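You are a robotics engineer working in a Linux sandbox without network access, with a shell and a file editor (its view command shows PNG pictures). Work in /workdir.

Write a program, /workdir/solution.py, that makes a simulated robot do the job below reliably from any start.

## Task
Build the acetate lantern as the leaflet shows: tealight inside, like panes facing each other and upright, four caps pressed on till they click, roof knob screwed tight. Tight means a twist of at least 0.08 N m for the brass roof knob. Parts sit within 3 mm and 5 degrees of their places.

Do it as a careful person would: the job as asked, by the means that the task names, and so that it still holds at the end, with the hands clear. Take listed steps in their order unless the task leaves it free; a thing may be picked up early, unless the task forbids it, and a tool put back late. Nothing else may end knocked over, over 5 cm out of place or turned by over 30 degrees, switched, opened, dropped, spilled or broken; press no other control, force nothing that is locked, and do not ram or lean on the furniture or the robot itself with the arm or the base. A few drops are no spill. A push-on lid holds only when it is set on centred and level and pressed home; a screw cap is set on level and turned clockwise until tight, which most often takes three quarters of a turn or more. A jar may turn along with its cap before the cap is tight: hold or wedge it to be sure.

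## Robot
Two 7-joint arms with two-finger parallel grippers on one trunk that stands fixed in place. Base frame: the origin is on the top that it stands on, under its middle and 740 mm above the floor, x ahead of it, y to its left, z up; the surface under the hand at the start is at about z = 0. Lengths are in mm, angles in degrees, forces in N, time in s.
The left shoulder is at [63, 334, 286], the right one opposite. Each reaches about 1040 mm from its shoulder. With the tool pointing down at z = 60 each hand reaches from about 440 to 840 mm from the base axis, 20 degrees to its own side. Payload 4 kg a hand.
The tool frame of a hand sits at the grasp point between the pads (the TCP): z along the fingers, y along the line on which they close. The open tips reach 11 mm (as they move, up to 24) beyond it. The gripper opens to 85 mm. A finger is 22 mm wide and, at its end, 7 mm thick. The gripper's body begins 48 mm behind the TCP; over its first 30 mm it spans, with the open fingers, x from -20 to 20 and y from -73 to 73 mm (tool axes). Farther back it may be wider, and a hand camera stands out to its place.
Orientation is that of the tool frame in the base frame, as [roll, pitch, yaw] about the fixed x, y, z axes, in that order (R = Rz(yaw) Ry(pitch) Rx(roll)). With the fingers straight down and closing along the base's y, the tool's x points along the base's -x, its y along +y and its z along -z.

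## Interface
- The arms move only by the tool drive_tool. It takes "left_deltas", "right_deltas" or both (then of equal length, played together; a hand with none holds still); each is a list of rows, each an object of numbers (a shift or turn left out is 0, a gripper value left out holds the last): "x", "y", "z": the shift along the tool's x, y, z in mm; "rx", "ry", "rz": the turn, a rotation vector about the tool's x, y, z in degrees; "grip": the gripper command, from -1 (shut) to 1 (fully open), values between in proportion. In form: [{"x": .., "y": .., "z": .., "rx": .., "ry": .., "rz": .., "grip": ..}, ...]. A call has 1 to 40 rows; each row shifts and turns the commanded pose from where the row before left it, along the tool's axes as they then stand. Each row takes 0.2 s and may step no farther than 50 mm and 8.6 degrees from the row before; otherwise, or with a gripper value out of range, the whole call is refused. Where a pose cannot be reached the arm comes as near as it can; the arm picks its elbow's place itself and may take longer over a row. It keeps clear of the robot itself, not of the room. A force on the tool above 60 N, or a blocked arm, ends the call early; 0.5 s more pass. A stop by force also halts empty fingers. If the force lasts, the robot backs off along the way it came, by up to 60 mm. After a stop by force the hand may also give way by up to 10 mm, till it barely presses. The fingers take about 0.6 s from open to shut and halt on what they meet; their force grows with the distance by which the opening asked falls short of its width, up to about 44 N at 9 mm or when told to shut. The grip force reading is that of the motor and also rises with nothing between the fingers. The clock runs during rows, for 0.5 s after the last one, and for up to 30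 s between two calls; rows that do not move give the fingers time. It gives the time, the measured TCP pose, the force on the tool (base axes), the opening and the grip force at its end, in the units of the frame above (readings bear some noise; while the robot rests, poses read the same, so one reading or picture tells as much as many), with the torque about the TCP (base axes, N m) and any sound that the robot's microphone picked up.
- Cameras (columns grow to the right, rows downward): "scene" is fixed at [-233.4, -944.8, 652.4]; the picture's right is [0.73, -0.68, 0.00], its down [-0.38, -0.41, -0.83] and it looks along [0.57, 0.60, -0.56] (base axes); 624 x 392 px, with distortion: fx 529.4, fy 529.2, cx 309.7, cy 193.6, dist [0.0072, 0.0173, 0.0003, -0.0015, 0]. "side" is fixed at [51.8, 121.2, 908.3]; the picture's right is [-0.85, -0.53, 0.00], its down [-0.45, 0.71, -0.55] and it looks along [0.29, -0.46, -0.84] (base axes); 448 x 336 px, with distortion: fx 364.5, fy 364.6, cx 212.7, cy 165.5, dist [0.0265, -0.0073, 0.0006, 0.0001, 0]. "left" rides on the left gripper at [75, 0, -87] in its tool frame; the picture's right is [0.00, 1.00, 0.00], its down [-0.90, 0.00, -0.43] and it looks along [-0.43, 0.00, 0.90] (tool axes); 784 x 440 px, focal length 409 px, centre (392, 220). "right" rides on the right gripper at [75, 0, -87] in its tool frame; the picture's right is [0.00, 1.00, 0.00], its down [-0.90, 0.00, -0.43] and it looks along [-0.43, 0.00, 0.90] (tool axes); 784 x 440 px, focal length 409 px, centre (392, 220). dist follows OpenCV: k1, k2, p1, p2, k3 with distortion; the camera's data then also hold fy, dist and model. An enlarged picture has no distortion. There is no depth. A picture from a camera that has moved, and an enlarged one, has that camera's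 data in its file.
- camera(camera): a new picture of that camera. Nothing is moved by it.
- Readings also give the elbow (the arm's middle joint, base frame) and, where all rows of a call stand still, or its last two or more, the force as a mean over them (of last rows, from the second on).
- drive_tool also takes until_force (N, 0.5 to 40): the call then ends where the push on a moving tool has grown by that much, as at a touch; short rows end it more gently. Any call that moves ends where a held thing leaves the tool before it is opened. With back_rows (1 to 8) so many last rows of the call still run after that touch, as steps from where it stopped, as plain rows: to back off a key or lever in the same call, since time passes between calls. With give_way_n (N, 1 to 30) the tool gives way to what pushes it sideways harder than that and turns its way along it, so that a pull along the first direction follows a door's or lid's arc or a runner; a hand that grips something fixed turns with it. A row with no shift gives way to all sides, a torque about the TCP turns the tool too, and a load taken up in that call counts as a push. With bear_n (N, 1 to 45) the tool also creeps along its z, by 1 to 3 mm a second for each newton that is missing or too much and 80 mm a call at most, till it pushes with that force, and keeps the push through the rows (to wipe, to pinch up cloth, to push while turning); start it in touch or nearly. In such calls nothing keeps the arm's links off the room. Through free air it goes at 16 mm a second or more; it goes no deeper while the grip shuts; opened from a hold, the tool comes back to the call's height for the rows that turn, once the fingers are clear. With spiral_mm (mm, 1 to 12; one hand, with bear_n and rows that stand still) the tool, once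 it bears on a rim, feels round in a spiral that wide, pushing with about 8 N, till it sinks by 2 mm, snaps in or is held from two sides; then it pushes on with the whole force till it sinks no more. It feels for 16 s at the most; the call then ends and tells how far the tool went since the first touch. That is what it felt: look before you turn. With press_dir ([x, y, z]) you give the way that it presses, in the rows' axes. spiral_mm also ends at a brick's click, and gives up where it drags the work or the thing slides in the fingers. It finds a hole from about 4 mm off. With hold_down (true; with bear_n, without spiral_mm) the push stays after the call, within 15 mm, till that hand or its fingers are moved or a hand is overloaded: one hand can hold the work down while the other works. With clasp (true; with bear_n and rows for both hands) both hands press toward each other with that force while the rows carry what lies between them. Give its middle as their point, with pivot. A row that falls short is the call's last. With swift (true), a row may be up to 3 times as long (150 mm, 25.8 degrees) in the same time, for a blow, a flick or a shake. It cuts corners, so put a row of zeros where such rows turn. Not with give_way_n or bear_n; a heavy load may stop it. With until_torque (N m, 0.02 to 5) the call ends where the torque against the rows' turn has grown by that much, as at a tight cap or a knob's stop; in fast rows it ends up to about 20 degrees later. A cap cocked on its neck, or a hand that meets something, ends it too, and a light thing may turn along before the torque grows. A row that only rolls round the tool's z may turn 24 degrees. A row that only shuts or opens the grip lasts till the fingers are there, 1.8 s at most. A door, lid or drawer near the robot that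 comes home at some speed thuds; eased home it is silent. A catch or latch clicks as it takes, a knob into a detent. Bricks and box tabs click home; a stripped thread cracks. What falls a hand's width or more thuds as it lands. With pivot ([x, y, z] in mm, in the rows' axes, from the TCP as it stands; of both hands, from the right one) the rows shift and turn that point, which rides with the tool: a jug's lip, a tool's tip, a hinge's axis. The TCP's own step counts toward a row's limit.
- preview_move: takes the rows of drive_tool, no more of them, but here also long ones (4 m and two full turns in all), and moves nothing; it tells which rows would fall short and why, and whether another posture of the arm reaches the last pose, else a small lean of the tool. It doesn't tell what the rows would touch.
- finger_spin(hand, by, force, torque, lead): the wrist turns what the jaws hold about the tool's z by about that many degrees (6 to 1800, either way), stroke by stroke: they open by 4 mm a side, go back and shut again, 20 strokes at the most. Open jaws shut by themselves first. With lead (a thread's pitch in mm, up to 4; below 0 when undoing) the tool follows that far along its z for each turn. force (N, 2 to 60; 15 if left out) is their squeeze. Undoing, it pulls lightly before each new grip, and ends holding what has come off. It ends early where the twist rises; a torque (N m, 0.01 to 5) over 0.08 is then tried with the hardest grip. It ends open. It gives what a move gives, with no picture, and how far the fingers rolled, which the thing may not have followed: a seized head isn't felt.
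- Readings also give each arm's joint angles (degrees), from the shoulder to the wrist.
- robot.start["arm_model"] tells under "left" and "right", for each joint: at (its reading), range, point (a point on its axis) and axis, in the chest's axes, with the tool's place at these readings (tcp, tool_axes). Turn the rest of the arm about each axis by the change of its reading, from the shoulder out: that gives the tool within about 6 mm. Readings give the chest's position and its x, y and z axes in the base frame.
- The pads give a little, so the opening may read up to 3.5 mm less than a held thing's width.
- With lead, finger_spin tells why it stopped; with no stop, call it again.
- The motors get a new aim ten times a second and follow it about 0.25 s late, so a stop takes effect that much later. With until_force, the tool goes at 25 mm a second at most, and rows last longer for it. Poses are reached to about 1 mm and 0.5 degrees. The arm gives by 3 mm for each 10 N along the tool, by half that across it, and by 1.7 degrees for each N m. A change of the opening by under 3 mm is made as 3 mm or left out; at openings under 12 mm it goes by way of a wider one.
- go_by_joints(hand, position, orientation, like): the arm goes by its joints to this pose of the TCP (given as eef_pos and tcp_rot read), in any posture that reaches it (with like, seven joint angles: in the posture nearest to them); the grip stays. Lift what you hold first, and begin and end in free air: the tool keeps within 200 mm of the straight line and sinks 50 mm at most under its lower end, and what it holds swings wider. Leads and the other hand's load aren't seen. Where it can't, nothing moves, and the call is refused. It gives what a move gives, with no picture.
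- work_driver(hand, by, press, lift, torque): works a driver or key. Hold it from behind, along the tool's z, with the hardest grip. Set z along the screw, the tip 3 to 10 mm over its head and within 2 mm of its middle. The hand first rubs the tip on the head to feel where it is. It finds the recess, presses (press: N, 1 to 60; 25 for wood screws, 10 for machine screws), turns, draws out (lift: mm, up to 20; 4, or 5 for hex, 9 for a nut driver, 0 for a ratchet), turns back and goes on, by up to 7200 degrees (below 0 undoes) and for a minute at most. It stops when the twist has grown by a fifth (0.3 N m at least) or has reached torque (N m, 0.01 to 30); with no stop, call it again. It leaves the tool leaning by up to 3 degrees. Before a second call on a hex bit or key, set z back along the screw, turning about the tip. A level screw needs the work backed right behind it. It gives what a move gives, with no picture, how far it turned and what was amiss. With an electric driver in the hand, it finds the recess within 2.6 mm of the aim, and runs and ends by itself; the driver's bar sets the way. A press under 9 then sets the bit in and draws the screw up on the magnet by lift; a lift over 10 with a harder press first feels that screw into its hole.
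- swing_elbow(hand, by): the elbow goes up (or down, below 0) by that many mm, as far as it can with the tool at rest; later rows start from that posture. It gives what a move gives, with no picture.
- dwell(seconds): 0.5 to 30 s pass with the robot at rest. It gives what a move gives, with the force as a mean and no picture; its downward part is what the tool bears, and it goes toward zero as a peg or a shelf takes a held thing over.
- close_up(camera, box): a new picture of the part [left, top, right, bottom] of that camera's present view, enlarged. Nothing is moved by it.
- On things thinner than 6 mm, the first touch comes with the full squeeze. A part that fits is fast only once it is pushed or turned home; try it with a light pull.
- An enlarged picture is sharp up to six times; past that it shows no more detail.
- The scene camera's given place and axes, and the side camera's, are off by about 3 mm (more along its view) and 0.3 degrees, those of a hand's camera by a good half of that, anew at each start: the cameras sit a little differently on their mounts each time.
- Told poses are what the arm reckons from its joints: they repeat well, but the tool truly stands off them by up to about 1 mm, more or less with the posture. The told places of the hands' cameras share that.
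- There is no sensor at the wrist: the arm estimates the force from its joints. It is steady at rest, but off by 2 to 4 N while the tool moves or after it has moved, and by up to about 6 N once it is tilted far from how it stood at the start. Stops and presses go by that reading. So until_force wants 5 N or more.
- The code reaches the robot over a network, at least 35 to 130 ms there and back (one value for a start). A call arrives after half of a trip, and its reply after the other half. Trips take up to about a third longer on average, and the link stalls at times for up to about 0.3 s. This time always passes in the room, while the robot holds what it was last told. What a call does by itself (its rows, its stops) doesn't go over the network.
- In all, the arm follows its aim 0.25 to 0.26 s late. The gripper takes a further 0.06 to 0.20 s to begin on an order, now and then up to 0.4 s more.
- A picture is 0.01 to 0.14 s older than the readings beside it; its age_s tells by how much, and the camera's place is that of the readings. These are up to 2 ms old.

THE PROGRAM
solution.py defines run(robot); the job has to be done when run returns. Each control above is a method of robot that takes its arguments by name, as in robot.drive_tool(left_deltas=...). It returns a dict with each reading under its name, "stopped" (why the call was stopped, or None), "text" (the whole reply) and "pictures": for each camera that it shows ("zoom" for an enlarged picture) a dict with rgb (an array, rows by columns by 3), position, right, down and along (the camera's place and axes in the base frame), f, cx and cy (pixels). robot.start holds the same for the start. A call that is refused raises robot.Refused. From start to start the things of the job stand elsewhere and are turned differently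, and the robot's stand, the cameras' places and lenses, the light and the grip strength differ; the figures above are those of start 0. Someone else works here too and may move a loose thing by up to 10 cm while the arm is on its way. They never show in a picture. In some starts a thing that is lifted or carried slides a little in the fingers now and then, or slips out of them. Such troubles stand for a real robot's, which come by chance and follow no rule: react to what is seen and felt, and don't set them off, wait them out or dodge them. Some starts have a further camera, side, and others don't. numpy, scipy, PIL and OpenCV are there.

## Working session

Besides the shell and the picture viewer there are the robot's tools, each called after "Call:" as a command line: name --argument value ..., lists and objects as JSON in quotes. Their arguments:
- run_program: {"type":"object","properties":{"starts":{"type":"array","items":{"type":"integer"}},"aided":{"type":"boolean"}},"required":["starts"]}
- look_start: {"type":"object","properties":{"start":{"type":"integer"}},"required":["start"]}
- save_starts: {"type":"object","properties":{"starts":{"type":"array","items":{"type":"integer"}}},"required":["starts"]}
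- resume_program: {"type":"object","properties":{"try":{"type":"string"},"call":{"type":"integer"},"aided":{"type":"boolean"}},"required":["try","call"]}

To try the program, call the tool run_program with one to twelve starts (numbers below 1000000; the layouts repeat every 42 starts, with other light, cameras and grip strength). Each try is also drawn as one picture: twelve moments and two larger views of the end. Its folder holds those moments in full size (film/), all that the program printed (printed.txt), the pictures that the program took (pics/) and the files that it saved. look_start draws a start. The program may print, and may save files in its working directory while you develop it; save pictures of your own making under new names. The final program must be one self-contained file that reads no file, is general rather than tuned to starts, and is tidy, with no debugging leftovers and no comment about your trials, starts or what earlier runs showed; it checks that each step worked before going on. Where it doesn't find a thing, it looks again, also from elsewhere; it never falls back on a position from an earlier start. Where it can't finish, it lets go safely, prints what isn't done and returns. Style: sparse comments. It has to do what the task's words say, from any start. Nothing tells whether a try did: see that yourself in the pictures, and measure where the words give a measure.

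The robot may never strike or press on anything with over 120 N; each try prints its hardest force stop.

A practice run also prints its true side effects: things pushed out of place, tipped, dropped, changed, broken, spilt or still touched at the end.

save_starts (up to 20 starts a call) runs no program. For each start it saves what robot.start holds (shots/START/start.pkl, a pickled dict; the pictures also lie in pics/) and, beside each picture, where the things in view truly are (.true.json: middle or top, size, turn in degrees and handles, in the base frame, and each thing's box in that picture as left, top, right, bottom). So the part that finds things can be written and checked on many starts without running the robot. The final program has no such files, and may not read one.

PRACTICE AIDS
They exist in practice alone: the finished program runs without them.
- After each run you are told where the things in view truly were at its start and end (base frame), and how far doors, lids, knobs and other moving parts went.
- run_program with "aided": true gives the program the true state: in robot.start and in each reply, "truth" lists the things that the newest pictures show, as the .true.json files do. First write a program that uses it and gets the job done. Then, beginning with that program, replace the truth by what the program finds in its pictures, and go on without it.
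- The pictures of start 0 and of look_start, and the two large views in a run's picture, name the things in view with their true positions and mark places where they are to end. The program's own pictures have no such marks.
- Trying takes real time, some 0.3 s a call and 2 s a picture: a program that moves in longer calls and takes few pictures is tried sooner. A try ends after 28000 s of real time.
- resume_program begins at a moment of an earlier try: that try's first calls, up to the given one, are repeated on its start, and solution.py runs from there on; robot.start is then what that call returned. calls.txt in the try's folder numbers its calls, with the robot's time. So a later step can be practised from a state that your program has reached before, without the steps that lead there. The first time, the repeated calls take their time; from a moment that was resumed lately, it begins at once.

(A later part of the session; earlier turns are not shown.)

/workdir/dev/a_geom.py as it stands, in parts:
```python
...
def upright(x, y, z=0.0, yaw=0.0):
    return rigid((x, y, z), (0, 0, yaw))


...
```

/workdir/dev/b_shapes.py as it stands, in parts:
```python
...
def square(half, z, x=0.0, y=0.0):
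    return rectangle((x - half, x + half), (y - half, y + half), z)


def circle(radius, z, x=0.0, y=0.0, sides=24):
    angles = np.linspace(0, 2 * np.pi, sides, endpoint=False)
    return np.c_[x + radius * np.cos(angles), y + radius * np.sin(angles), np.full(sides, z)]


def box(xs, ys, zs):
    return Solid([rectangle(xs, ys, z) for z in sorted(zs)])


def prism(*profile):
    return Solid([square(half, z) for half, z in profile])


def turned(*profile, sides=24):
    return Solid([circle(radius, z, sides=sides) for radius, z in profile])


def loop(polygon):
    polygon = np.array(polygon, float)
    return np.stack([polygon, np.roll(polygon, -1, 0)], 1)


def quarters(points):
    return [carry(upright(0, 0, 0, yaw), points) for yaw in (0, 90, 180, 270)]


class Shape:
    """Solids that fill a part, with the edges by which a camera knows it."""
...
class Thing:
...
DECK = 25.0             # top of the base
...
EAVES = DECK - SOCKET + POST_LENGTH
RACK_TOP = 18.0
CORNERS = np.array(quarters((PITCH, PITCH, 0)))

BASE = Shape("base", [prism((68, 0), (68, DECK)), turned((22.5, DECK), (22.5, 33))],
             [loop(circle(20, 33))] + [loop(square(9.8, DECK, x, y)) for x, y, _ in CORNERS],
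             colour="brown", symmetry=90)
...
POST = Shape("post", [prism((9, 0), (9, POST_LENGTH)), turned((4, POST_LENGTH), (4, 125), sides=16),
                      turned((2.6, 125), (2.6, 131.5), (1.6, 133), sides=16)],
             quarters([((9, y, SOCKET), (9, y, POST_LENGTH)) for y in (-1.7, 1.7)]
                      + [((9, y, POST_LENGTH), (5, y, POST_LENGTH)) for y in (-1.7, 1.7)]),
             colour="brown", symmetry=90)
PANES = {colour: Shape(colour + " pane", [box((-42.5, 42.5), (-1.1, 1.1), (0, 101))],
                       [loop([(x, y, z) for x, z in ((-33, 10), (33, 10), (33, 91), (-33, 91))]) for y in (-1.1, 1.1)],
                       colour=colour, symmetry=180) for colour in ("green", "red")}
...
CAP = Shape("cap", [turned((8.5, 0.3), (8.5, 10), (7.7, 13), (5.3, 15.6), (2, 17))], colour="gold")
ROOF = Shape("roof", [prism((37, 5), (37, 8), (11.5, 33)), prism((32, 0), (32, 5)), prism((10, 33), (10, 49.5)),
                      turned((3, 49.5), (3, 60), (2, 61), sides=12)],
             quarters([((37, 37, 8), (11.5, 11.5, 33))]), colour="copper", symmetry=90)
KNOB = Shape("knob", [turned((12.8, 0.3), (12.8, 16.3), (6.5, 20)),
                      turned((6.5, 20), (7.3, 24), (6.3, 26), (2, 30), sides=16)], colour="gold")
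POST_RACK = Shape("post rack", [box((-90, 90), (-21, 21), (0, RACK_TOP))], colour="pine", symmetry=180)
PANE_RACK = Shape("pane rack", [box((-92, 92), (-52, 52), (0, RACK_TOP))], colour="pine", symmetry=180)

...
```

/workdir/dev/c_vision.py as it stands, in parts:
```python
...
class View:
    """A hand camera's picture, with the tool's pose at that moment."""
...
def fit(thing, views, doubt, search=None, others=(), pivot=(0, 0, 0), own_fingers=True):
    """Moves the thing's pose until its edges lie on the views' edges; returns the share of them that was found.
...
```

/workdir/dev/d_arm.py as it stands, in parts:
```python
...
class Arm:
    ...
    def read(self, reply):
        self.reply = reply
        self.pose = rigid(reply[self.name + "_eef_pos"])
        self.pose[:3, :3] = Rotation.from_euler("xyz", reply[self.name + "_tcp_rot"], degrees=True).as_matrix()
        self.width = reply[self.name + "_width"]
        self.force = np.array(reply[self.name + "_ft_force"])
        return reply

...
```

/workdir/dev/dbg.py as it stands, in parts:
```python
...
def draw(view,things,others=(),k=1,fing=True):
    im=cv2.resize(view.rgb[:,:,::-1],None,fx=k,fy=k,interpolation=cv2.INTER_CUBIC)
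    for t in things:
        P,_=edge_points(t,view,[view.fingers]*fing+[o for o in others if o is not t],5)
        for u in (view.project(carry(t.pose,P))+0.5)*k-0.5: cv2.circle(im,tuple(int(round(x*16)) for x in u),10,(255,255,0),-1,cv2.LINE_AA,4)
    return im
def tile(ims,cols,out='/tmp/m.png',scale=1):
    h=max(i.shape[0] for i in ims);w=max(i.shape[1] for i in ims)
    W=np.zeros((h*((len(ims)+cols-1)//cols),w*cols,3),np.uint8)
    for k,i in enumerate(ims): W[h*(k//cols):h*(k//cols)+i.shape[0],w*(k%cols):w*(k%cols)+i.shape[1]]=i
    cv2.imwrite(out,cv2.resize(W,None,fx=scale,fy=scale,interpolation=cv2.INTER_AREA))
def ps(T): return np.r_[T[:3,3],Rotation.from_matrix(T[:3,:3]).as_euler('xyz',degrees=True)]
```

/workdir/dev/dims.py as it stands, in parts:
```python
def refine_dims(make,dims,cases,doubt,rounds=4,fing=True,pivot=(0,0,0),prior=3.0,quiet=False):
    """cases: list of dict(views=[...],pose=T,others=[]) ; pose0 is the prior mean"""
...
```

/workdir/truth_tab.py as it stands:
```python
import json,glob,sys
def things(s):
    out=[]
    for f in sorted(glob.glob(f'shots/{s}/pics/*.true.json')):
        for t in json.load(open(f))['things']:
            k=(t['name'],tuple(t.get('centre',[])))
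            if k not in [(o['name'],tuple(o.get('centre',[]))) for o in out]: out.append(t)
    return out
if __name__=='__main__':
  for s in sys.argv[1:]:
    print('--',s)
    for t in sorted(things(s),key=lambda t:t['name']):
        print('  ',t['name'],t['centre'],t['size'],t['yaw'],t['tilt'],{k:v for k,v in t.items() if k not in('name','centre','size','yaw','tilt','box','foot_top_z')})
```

```bash
cd /workdir; cat >> dev/dbg.py <<'E'
def load_views(f):
    return [(t,View(p,T,M,o)) for t,p,T,M,o in pickle.load(open(f,'rb'))]
E
cat > dev/t7.py <<'E'
for f in 'a_geom b_shapes c_vision dbg dims'.split(): exec(open(f'dev/{f}.py').read())
A=load_views('runs/012_start1/views.pkl'); V=lambda n:[v for t,v in A if t==n]
ims=[]
t=Thing(ROOF,upright(443,200,0,118)); print(fit(t,V('roof'),(3,3,1,.3,.3,2),{0:3,1:3}),ps(t.pose)); ims+=[draw(v,[t]) for v in V('roof')[:3]]
T=[Thing(POST,upright(x,y,6,-80)) for x,y in((309,180),(264,172),(219,164),(173,156))]
for t in T: print(fit(t,V('posts'),(3,3,2,1,1,2),{0:3,1:3},T,pivot=(0,0,100)),ps(t.pose))
r=Thing(POST_RACK,upright(241,168,0,10)); ims+=[draw(v,T+[r],T) for v in V('posts')[:3]]
T=[Thing(PANES['red'],upright(x,y,5,-67)) for x,y in((353,-215),(309,-233),(397,-197),(264,-252))]
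for t in T: print(fit(t,V('panes'),(3,3,2,3,.3,2),{0:3,1:3,3:3},T,pivot=(0,0,50)),ps(t.pose))
r=Thing(PANE_RACK,upright(331,-224,0,23)); ims+=[draw(v,T+[r],T) for v in V('panes')[:3]]
tile(ims,3,scale=0.85)
E
python3 dev/t7.py
```

```text
0.7497308934337998 [443.23 200.37   1.22   0.07   0.04 118.35]
0.92496765847348 [309.1  179.39   5.37  -0.06  -0.07 -80.22]
0.924317617866005 [263.47 171.3    5.33  -0.25  -0.14 -79.83]
0.9277566539923955 [218.91 163.88   5.35   0.08  -0.03 -79.86]
0.9281767955801105 [173.44 156.16   5.23  -0.04   0.05 -79.8 ]
0.7983630952380952 [ 355.07 -214.11    4.57    2.64    0.08  -67.54]
0.8349593495934959 [ 310.02 -232.37    4.69    2.08    0.03  -67.37]
0.6001224739742804 [ 398.21 -196.55    4.7     1.78    0.03  -67.46]
0.6631799163179917 [ 263.41 -252.39    6.66   -0.04   -0.28  -67.36]
```

View /tmp/m.png

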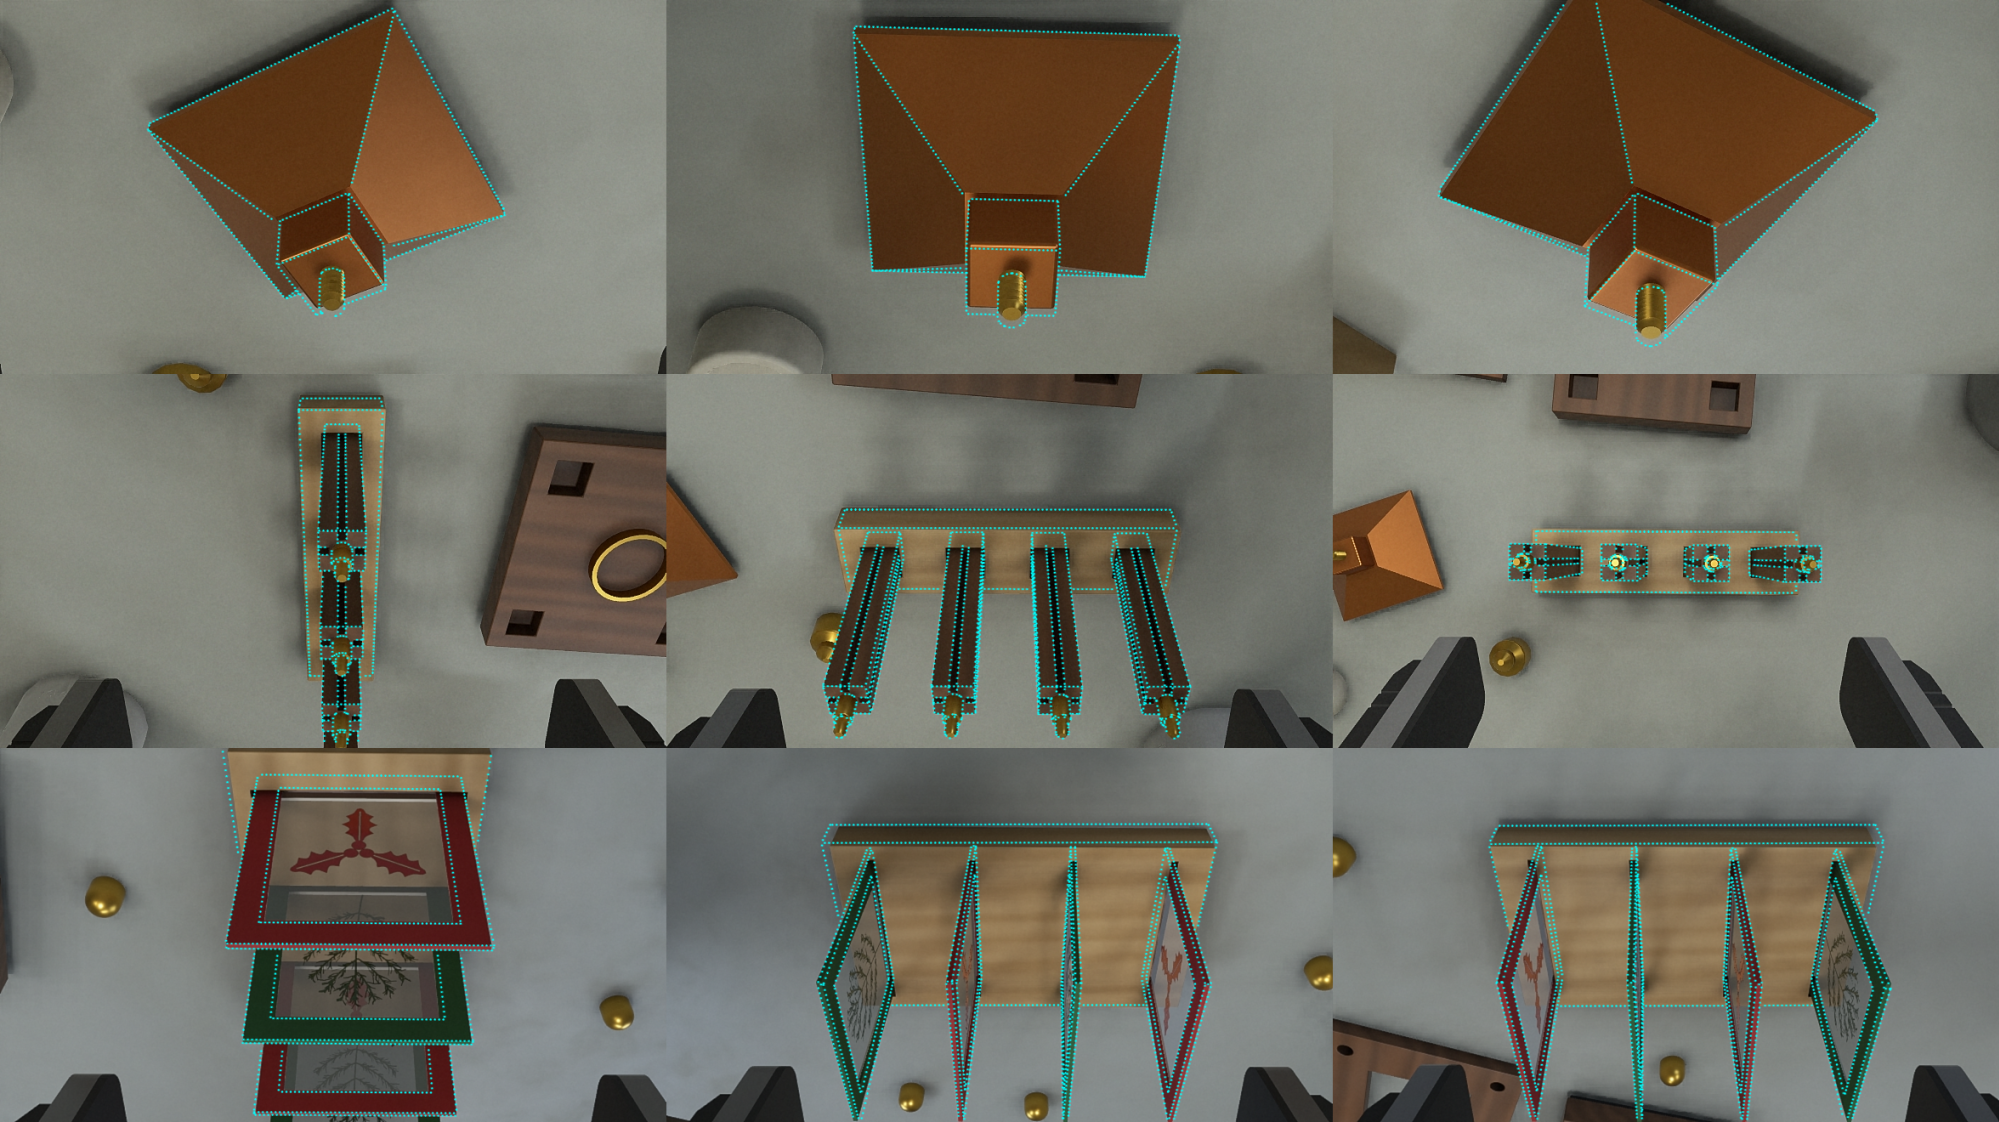

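```bash
cd /workdir; cat > dev/t8.py <<'E'
for f in 'a_geom b_shapes c_vision dbg dims'.split(): exec(open(f'dev/{f}.py').read())
A=load_views('runs/012_start1/views.pkl'); V=lambda n:[v for t,v in A if t==n]
ims=[]
def roof(half=37,lo=6,hi=9,sh=11,sz=33,neck=10,nz=49,top=61):
    return Shape("roof", [prism((half, lo), (half, hi), (sh, sz)), prism((32, 0), (32, 5)), prism((neck, sz), (neck, nz)),
                      turned((3, nz), (3, top-.8), (2.2, top), sides=12)], quarters([((half, half, hi), (sh, sh, sz)),((half,-half,hi),(half,half,hi)),((sh,-sh,sz),(sh,sh,sz))]))
c=[dict(views=V('roof'),pose=upright(443.2,200.3,-0.5,118.3))]
D=refine_dims(roof,dict(half=37,lo=6,hi=9,sh=11,sz=34,neck=10,nz=49,top=61),c,(1,1,.01,.1,.1,1)); print(ps(c[0]['pose']))
ims+=[draw(v,[Thing(roof(**D),c[0]['pose'])]) for v in V('roof')[:3]]
T=[Thing(POST,upright(x,y,6,-80)) for x,y in((309,180),(264,172),(219,164),(173,156))]
r=Thing(POST_RACK,upright(241,168,0,10))
for t in T: print(fit(t,V('posts'),(3,3,2,1,1,2),{0:3,1:3},T+[r],pivot=(0,0,100)),ps(t.pose))
rack=lambda a,b,h:Shape('r',[box((-a,a),(-b,b),(0,h))])
c=[dict(views=V('posts'),pose=upright(241,168,-.5,10),others=T)]
D=refine_dims(rack,dict(a=90,b=21,h=18),c,(2,2,.01,.1,.1,1)); print(ps(c[0]['pose']))
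def base(half=68,lo=2,deck=25,ro=22.5,ri=20,rz=33,so=9.8,p=48):
    return Shape("base", [prism((half, lo), (half, deck)), turned((ro, deck), (ro, rz))], [loop(circle(ri, rz))] + [loop(square(so, deck, x*p/48, y*p/48)) for x, y, _ in CORNERS])
c=[dict(views=V('base')+V('posts')[:2],pose=upright(274,7,-.5,-85),others=T)]
D=refine_dims(base,dict(half=68,lo=2,deck=25,ro=22.5,ri=20,rz=33,so=9.8,p=48),c,(2,2,.01,.1,.1,1)); print(ps(c[0]['pose']))
T=[Thing(PANES['red'],upright(x,y,5,-67)) for x,y in((353,-215),(309,-233),(397,-197),(264,-252))]
c=[dict(views=V('panes'),pose=upright(331,-224,-.5,23),others=T)]
D=refine_dims(rack,dict(a=89,b=51,h=17),c,(2,2,.01,.1,.1,1)); print(ps(c[0]['pose'])); r=Thing(rack(**D),c[0]['pose'])
def pane(a=42.5,t=1.1,h=101,w=31.5,lo=11,hi=90):
    return Shape('p',[box((-a,a),(-t,t),(0,h))],[loop([(x,y,z) for x,z in((-w,lo),(w,lo),(w,hi),(-w,hi))]) for y in(-t,t)])
for t in T: t.shape=pane(); print(fit(t,V('panes'),(3,3,.5,3,.3,2),{0:3,1:3,3:3},T+[r],pivot=(0,0,50)),ps(t.pose))
c=[dict(views=V('panes'),pose=t.pose,others=[o for o in T+[r] if o is not t]) for t in T]
D=refine_dims(pane,dict(a=42.5,t=1.1,h=101,w=31.5,hi=90),c,(2,2,.01,2,.1,1)); 
for k,t in zip(c,T): t.shape=pane(**D); t.pose=k['pose']; print(ps(t.pose),k['share'])
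ims+=[draw(v,T+[r],T+[r]) for v in V('panes')[:3]]
tile(ims,3,scale=0.85)
E
python3 dev/t8.py
```

```text
{'half': '36.91±0.01', 'lo': '6.82±0.04', 'hi': '9.91±0.02', 'sh': '10.99±0.02', 'sz': '33.90±0.03', 'neck': '9.63±0.01', 'nz': '49.71±0.03', 'top': '60.40±0.07'} share 0.94 rms 0.44
[443.26 200.38  -0.5    0.02  -0.05 118.36]
0.98005698005698 [309.09 179.36   5.38  -0.07  -0.08 -80.21]
0.9573901464713716 [263.57 171.27   5.34  -0.19  -0.17 -79.9 ]
0.9480874316939891 [218.94 163.82   5.31   0.09  -0.06 -79.92]
0.9622356495468278 [173.48 156.12   5.19  -0.02   0.02 -79.83]
{'a': '91.50±0.04', 'b': '21.81±0.03', 'h': '21.67±0.08'} share 0.99 rms 0.42
[241.18 167.91  -0.5    0.07  -0.01   9.7 ]
{'half': '67.55±0.02', 'lo': '-0.43±0.09', 'deck': '25.49±0.03', 'ro': '22.23±0.03', 'ri': '19.72±0.04', 'rz': '32.80±0.04', 'so': '9.66±0.02', 'p': '47.91±0.02'} share 0.96 rms 0.54
[274.04   7.44  -0.5   -0.06   0.2  -84.61]
{'a': '89.71±0.05', 'b': '50.85±0.02', 'h': '20.11±0.05'} share 1.00 rms 0.47
[ 332.44 -223.54   -0.49    0.04   -0.06   22.52]
0.9117100371747212 [ 354.27 -214.33    4.74    2.14    0.05  -67.6 ]
0.9190573770491803 [ 310.02 -232.61    4.86    2.07   -0.06  -67.4 ]
0.8565539983511954 [ 398.55 -196.26    4.84    2.03    0.02  -67.48]
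0.9035812672176309 [ 265.56 -250.95    4.81    1.95    0.08  -67.43]
{'a': '42.18±0.02', 't': '0.91±0.01', 'h': '100.90±0.02', 'w': '31.24±0.02', 'hi': '90.03±0.03'} share 0.91 rms 0.57
[ 354.16 -214.39    4.74    2.06   -0.01  -67.45] 0.8997005988023952
[ 310.03 -232.43    4.86    2.13    0.02  -67.4 ] 0.9176276771004942
[ 398.75 -196.07    4.85    2.19   -0.08  -67.38] 0.9093915343915344
[ 265.62 -250.75    4.81    2.05    0.09  -67.49] 0.9269911504424779
```

View /tmp/m.png

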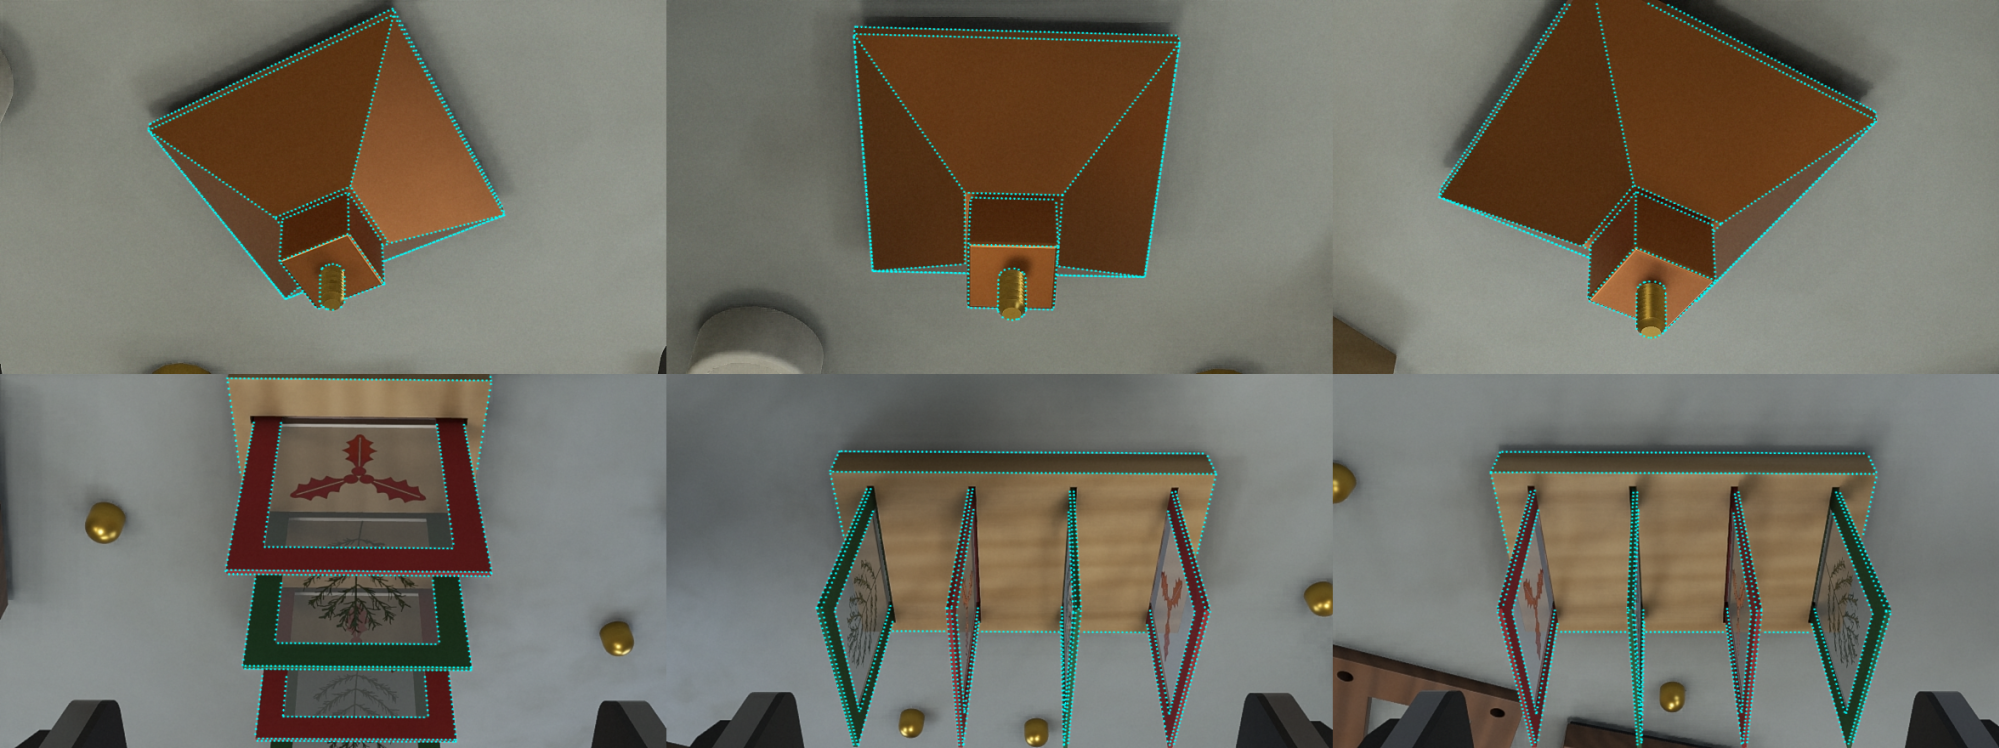

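```bash
cd /workdir; python3 - <<'E'
p='dev/b_shapes.py'; s=open(p).read()
s=s.replace('''[box((-42.5, 42.5), (-1.1, 1.1), (0, 101))],
                       [loop([(x, y, z) for x, z in ((-33, 10), (33, 10), (33, 91), (-33, 91))]) for y in (-1.1, 1.1)],''','''[box((-42.25, 42.25), (-0.95, 0.95), (0, 101))],
                       [loop([(x, y, z) for x, z in ((-31.3, 11), (31.3, 11), (31.3, 90), (-31.3, 90))])
                        for y in (-0.95, 0.95)],''')
s=s.replace('''[prism((37, 5), (37, 8), (11.5, 33)), prism((32, 0), (32, 5)), prism((10, 33), (10, 49.5)),
                      turned((3, 49.5), (3, 60), (2, 61), sides=12)],
             quarters([((37, 37, 8), (11.5, 11.5, 33))]), colour''','''[prism((37, 7), (37, 10), (11, 34)), prism((32, 0), (32, 7)), prism((9.7, 34), (9.7, 49.8)),
                      turned((3, 49.8), (3, 59.8), (2.2, 60.6), sides=12)],
             quarters([((37, 37, 10), (11, 11, 34)), ((37, -37, 10), (37, 37, 10))]), colour''')
s=s.replace('box((-90, 90), (-21, 21), (0, RACK_TOP))','box((-91.6, 91.6), (-21.8, 21.8), (0, 21.7))')
s=s.replace('box((-92, 92), (-52, 52), (0, RACK_TOP))','box((-89.8, 89.8), (-50.9, 50.9), (0, 20))')
s=s.replace('RACK_TOP = 18.0\n','')
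s=s.replace('''[prism((68, 0), (68, DECK)), turned((22.5, DECK), (22.5, 33))],
             [loop(circle(20, 33))] + [loop(square(9.8, DECK''','''[prism((67.7, 0), (67.7, DECK)), turned((22.4, DECK), (22.4, 32.7))],
             [loop(circle(19.8, 32.7))] + [loop(square(9.7, DECK''')
open(p,'w').write(s)
from truth_tab import things
import collections,numpy as np
c=collections.Counter()
for s in range(44):
    T=things(s)
    for t in T: c[(t['name'],t['tilt'],tuple(t['foot_top_z']))]+=1
    P=[t for t in T if 'pane' in t['name']]
    if len(P)==4:
        a=np.radians(P[0]['yaw']); n=np.array([-np.sin(a),np.cos(a)]); P.sort(key=lambda t:n@t['centre'][:2]); c[''.join(t['name'][0] for t in P)]+=1
for k,v in sorted(c.items(),key=str): print(k,v)
E
```

```text
grgr 44
('battery tealight', 0, (0.0, 36.0)) 43
('brass roof knob', 0, (0.0, 30.0)) 1
('copper lantern roof', 0, (0.0, 61.0)) 44
('gold post cap', 0, (0.0, 17.0)) 176
('green lantern pane', 2, (5.0, 106.0)) 88
('lantern base', 0, (0.0, 33.0)) 44
('lantern post', 0, (6.0, 139.0)) 176
('lantern top frame', 0, (0.0, 10.0)) 44
('red lantern pane', 2, (5.0, 106.0)) 88
```

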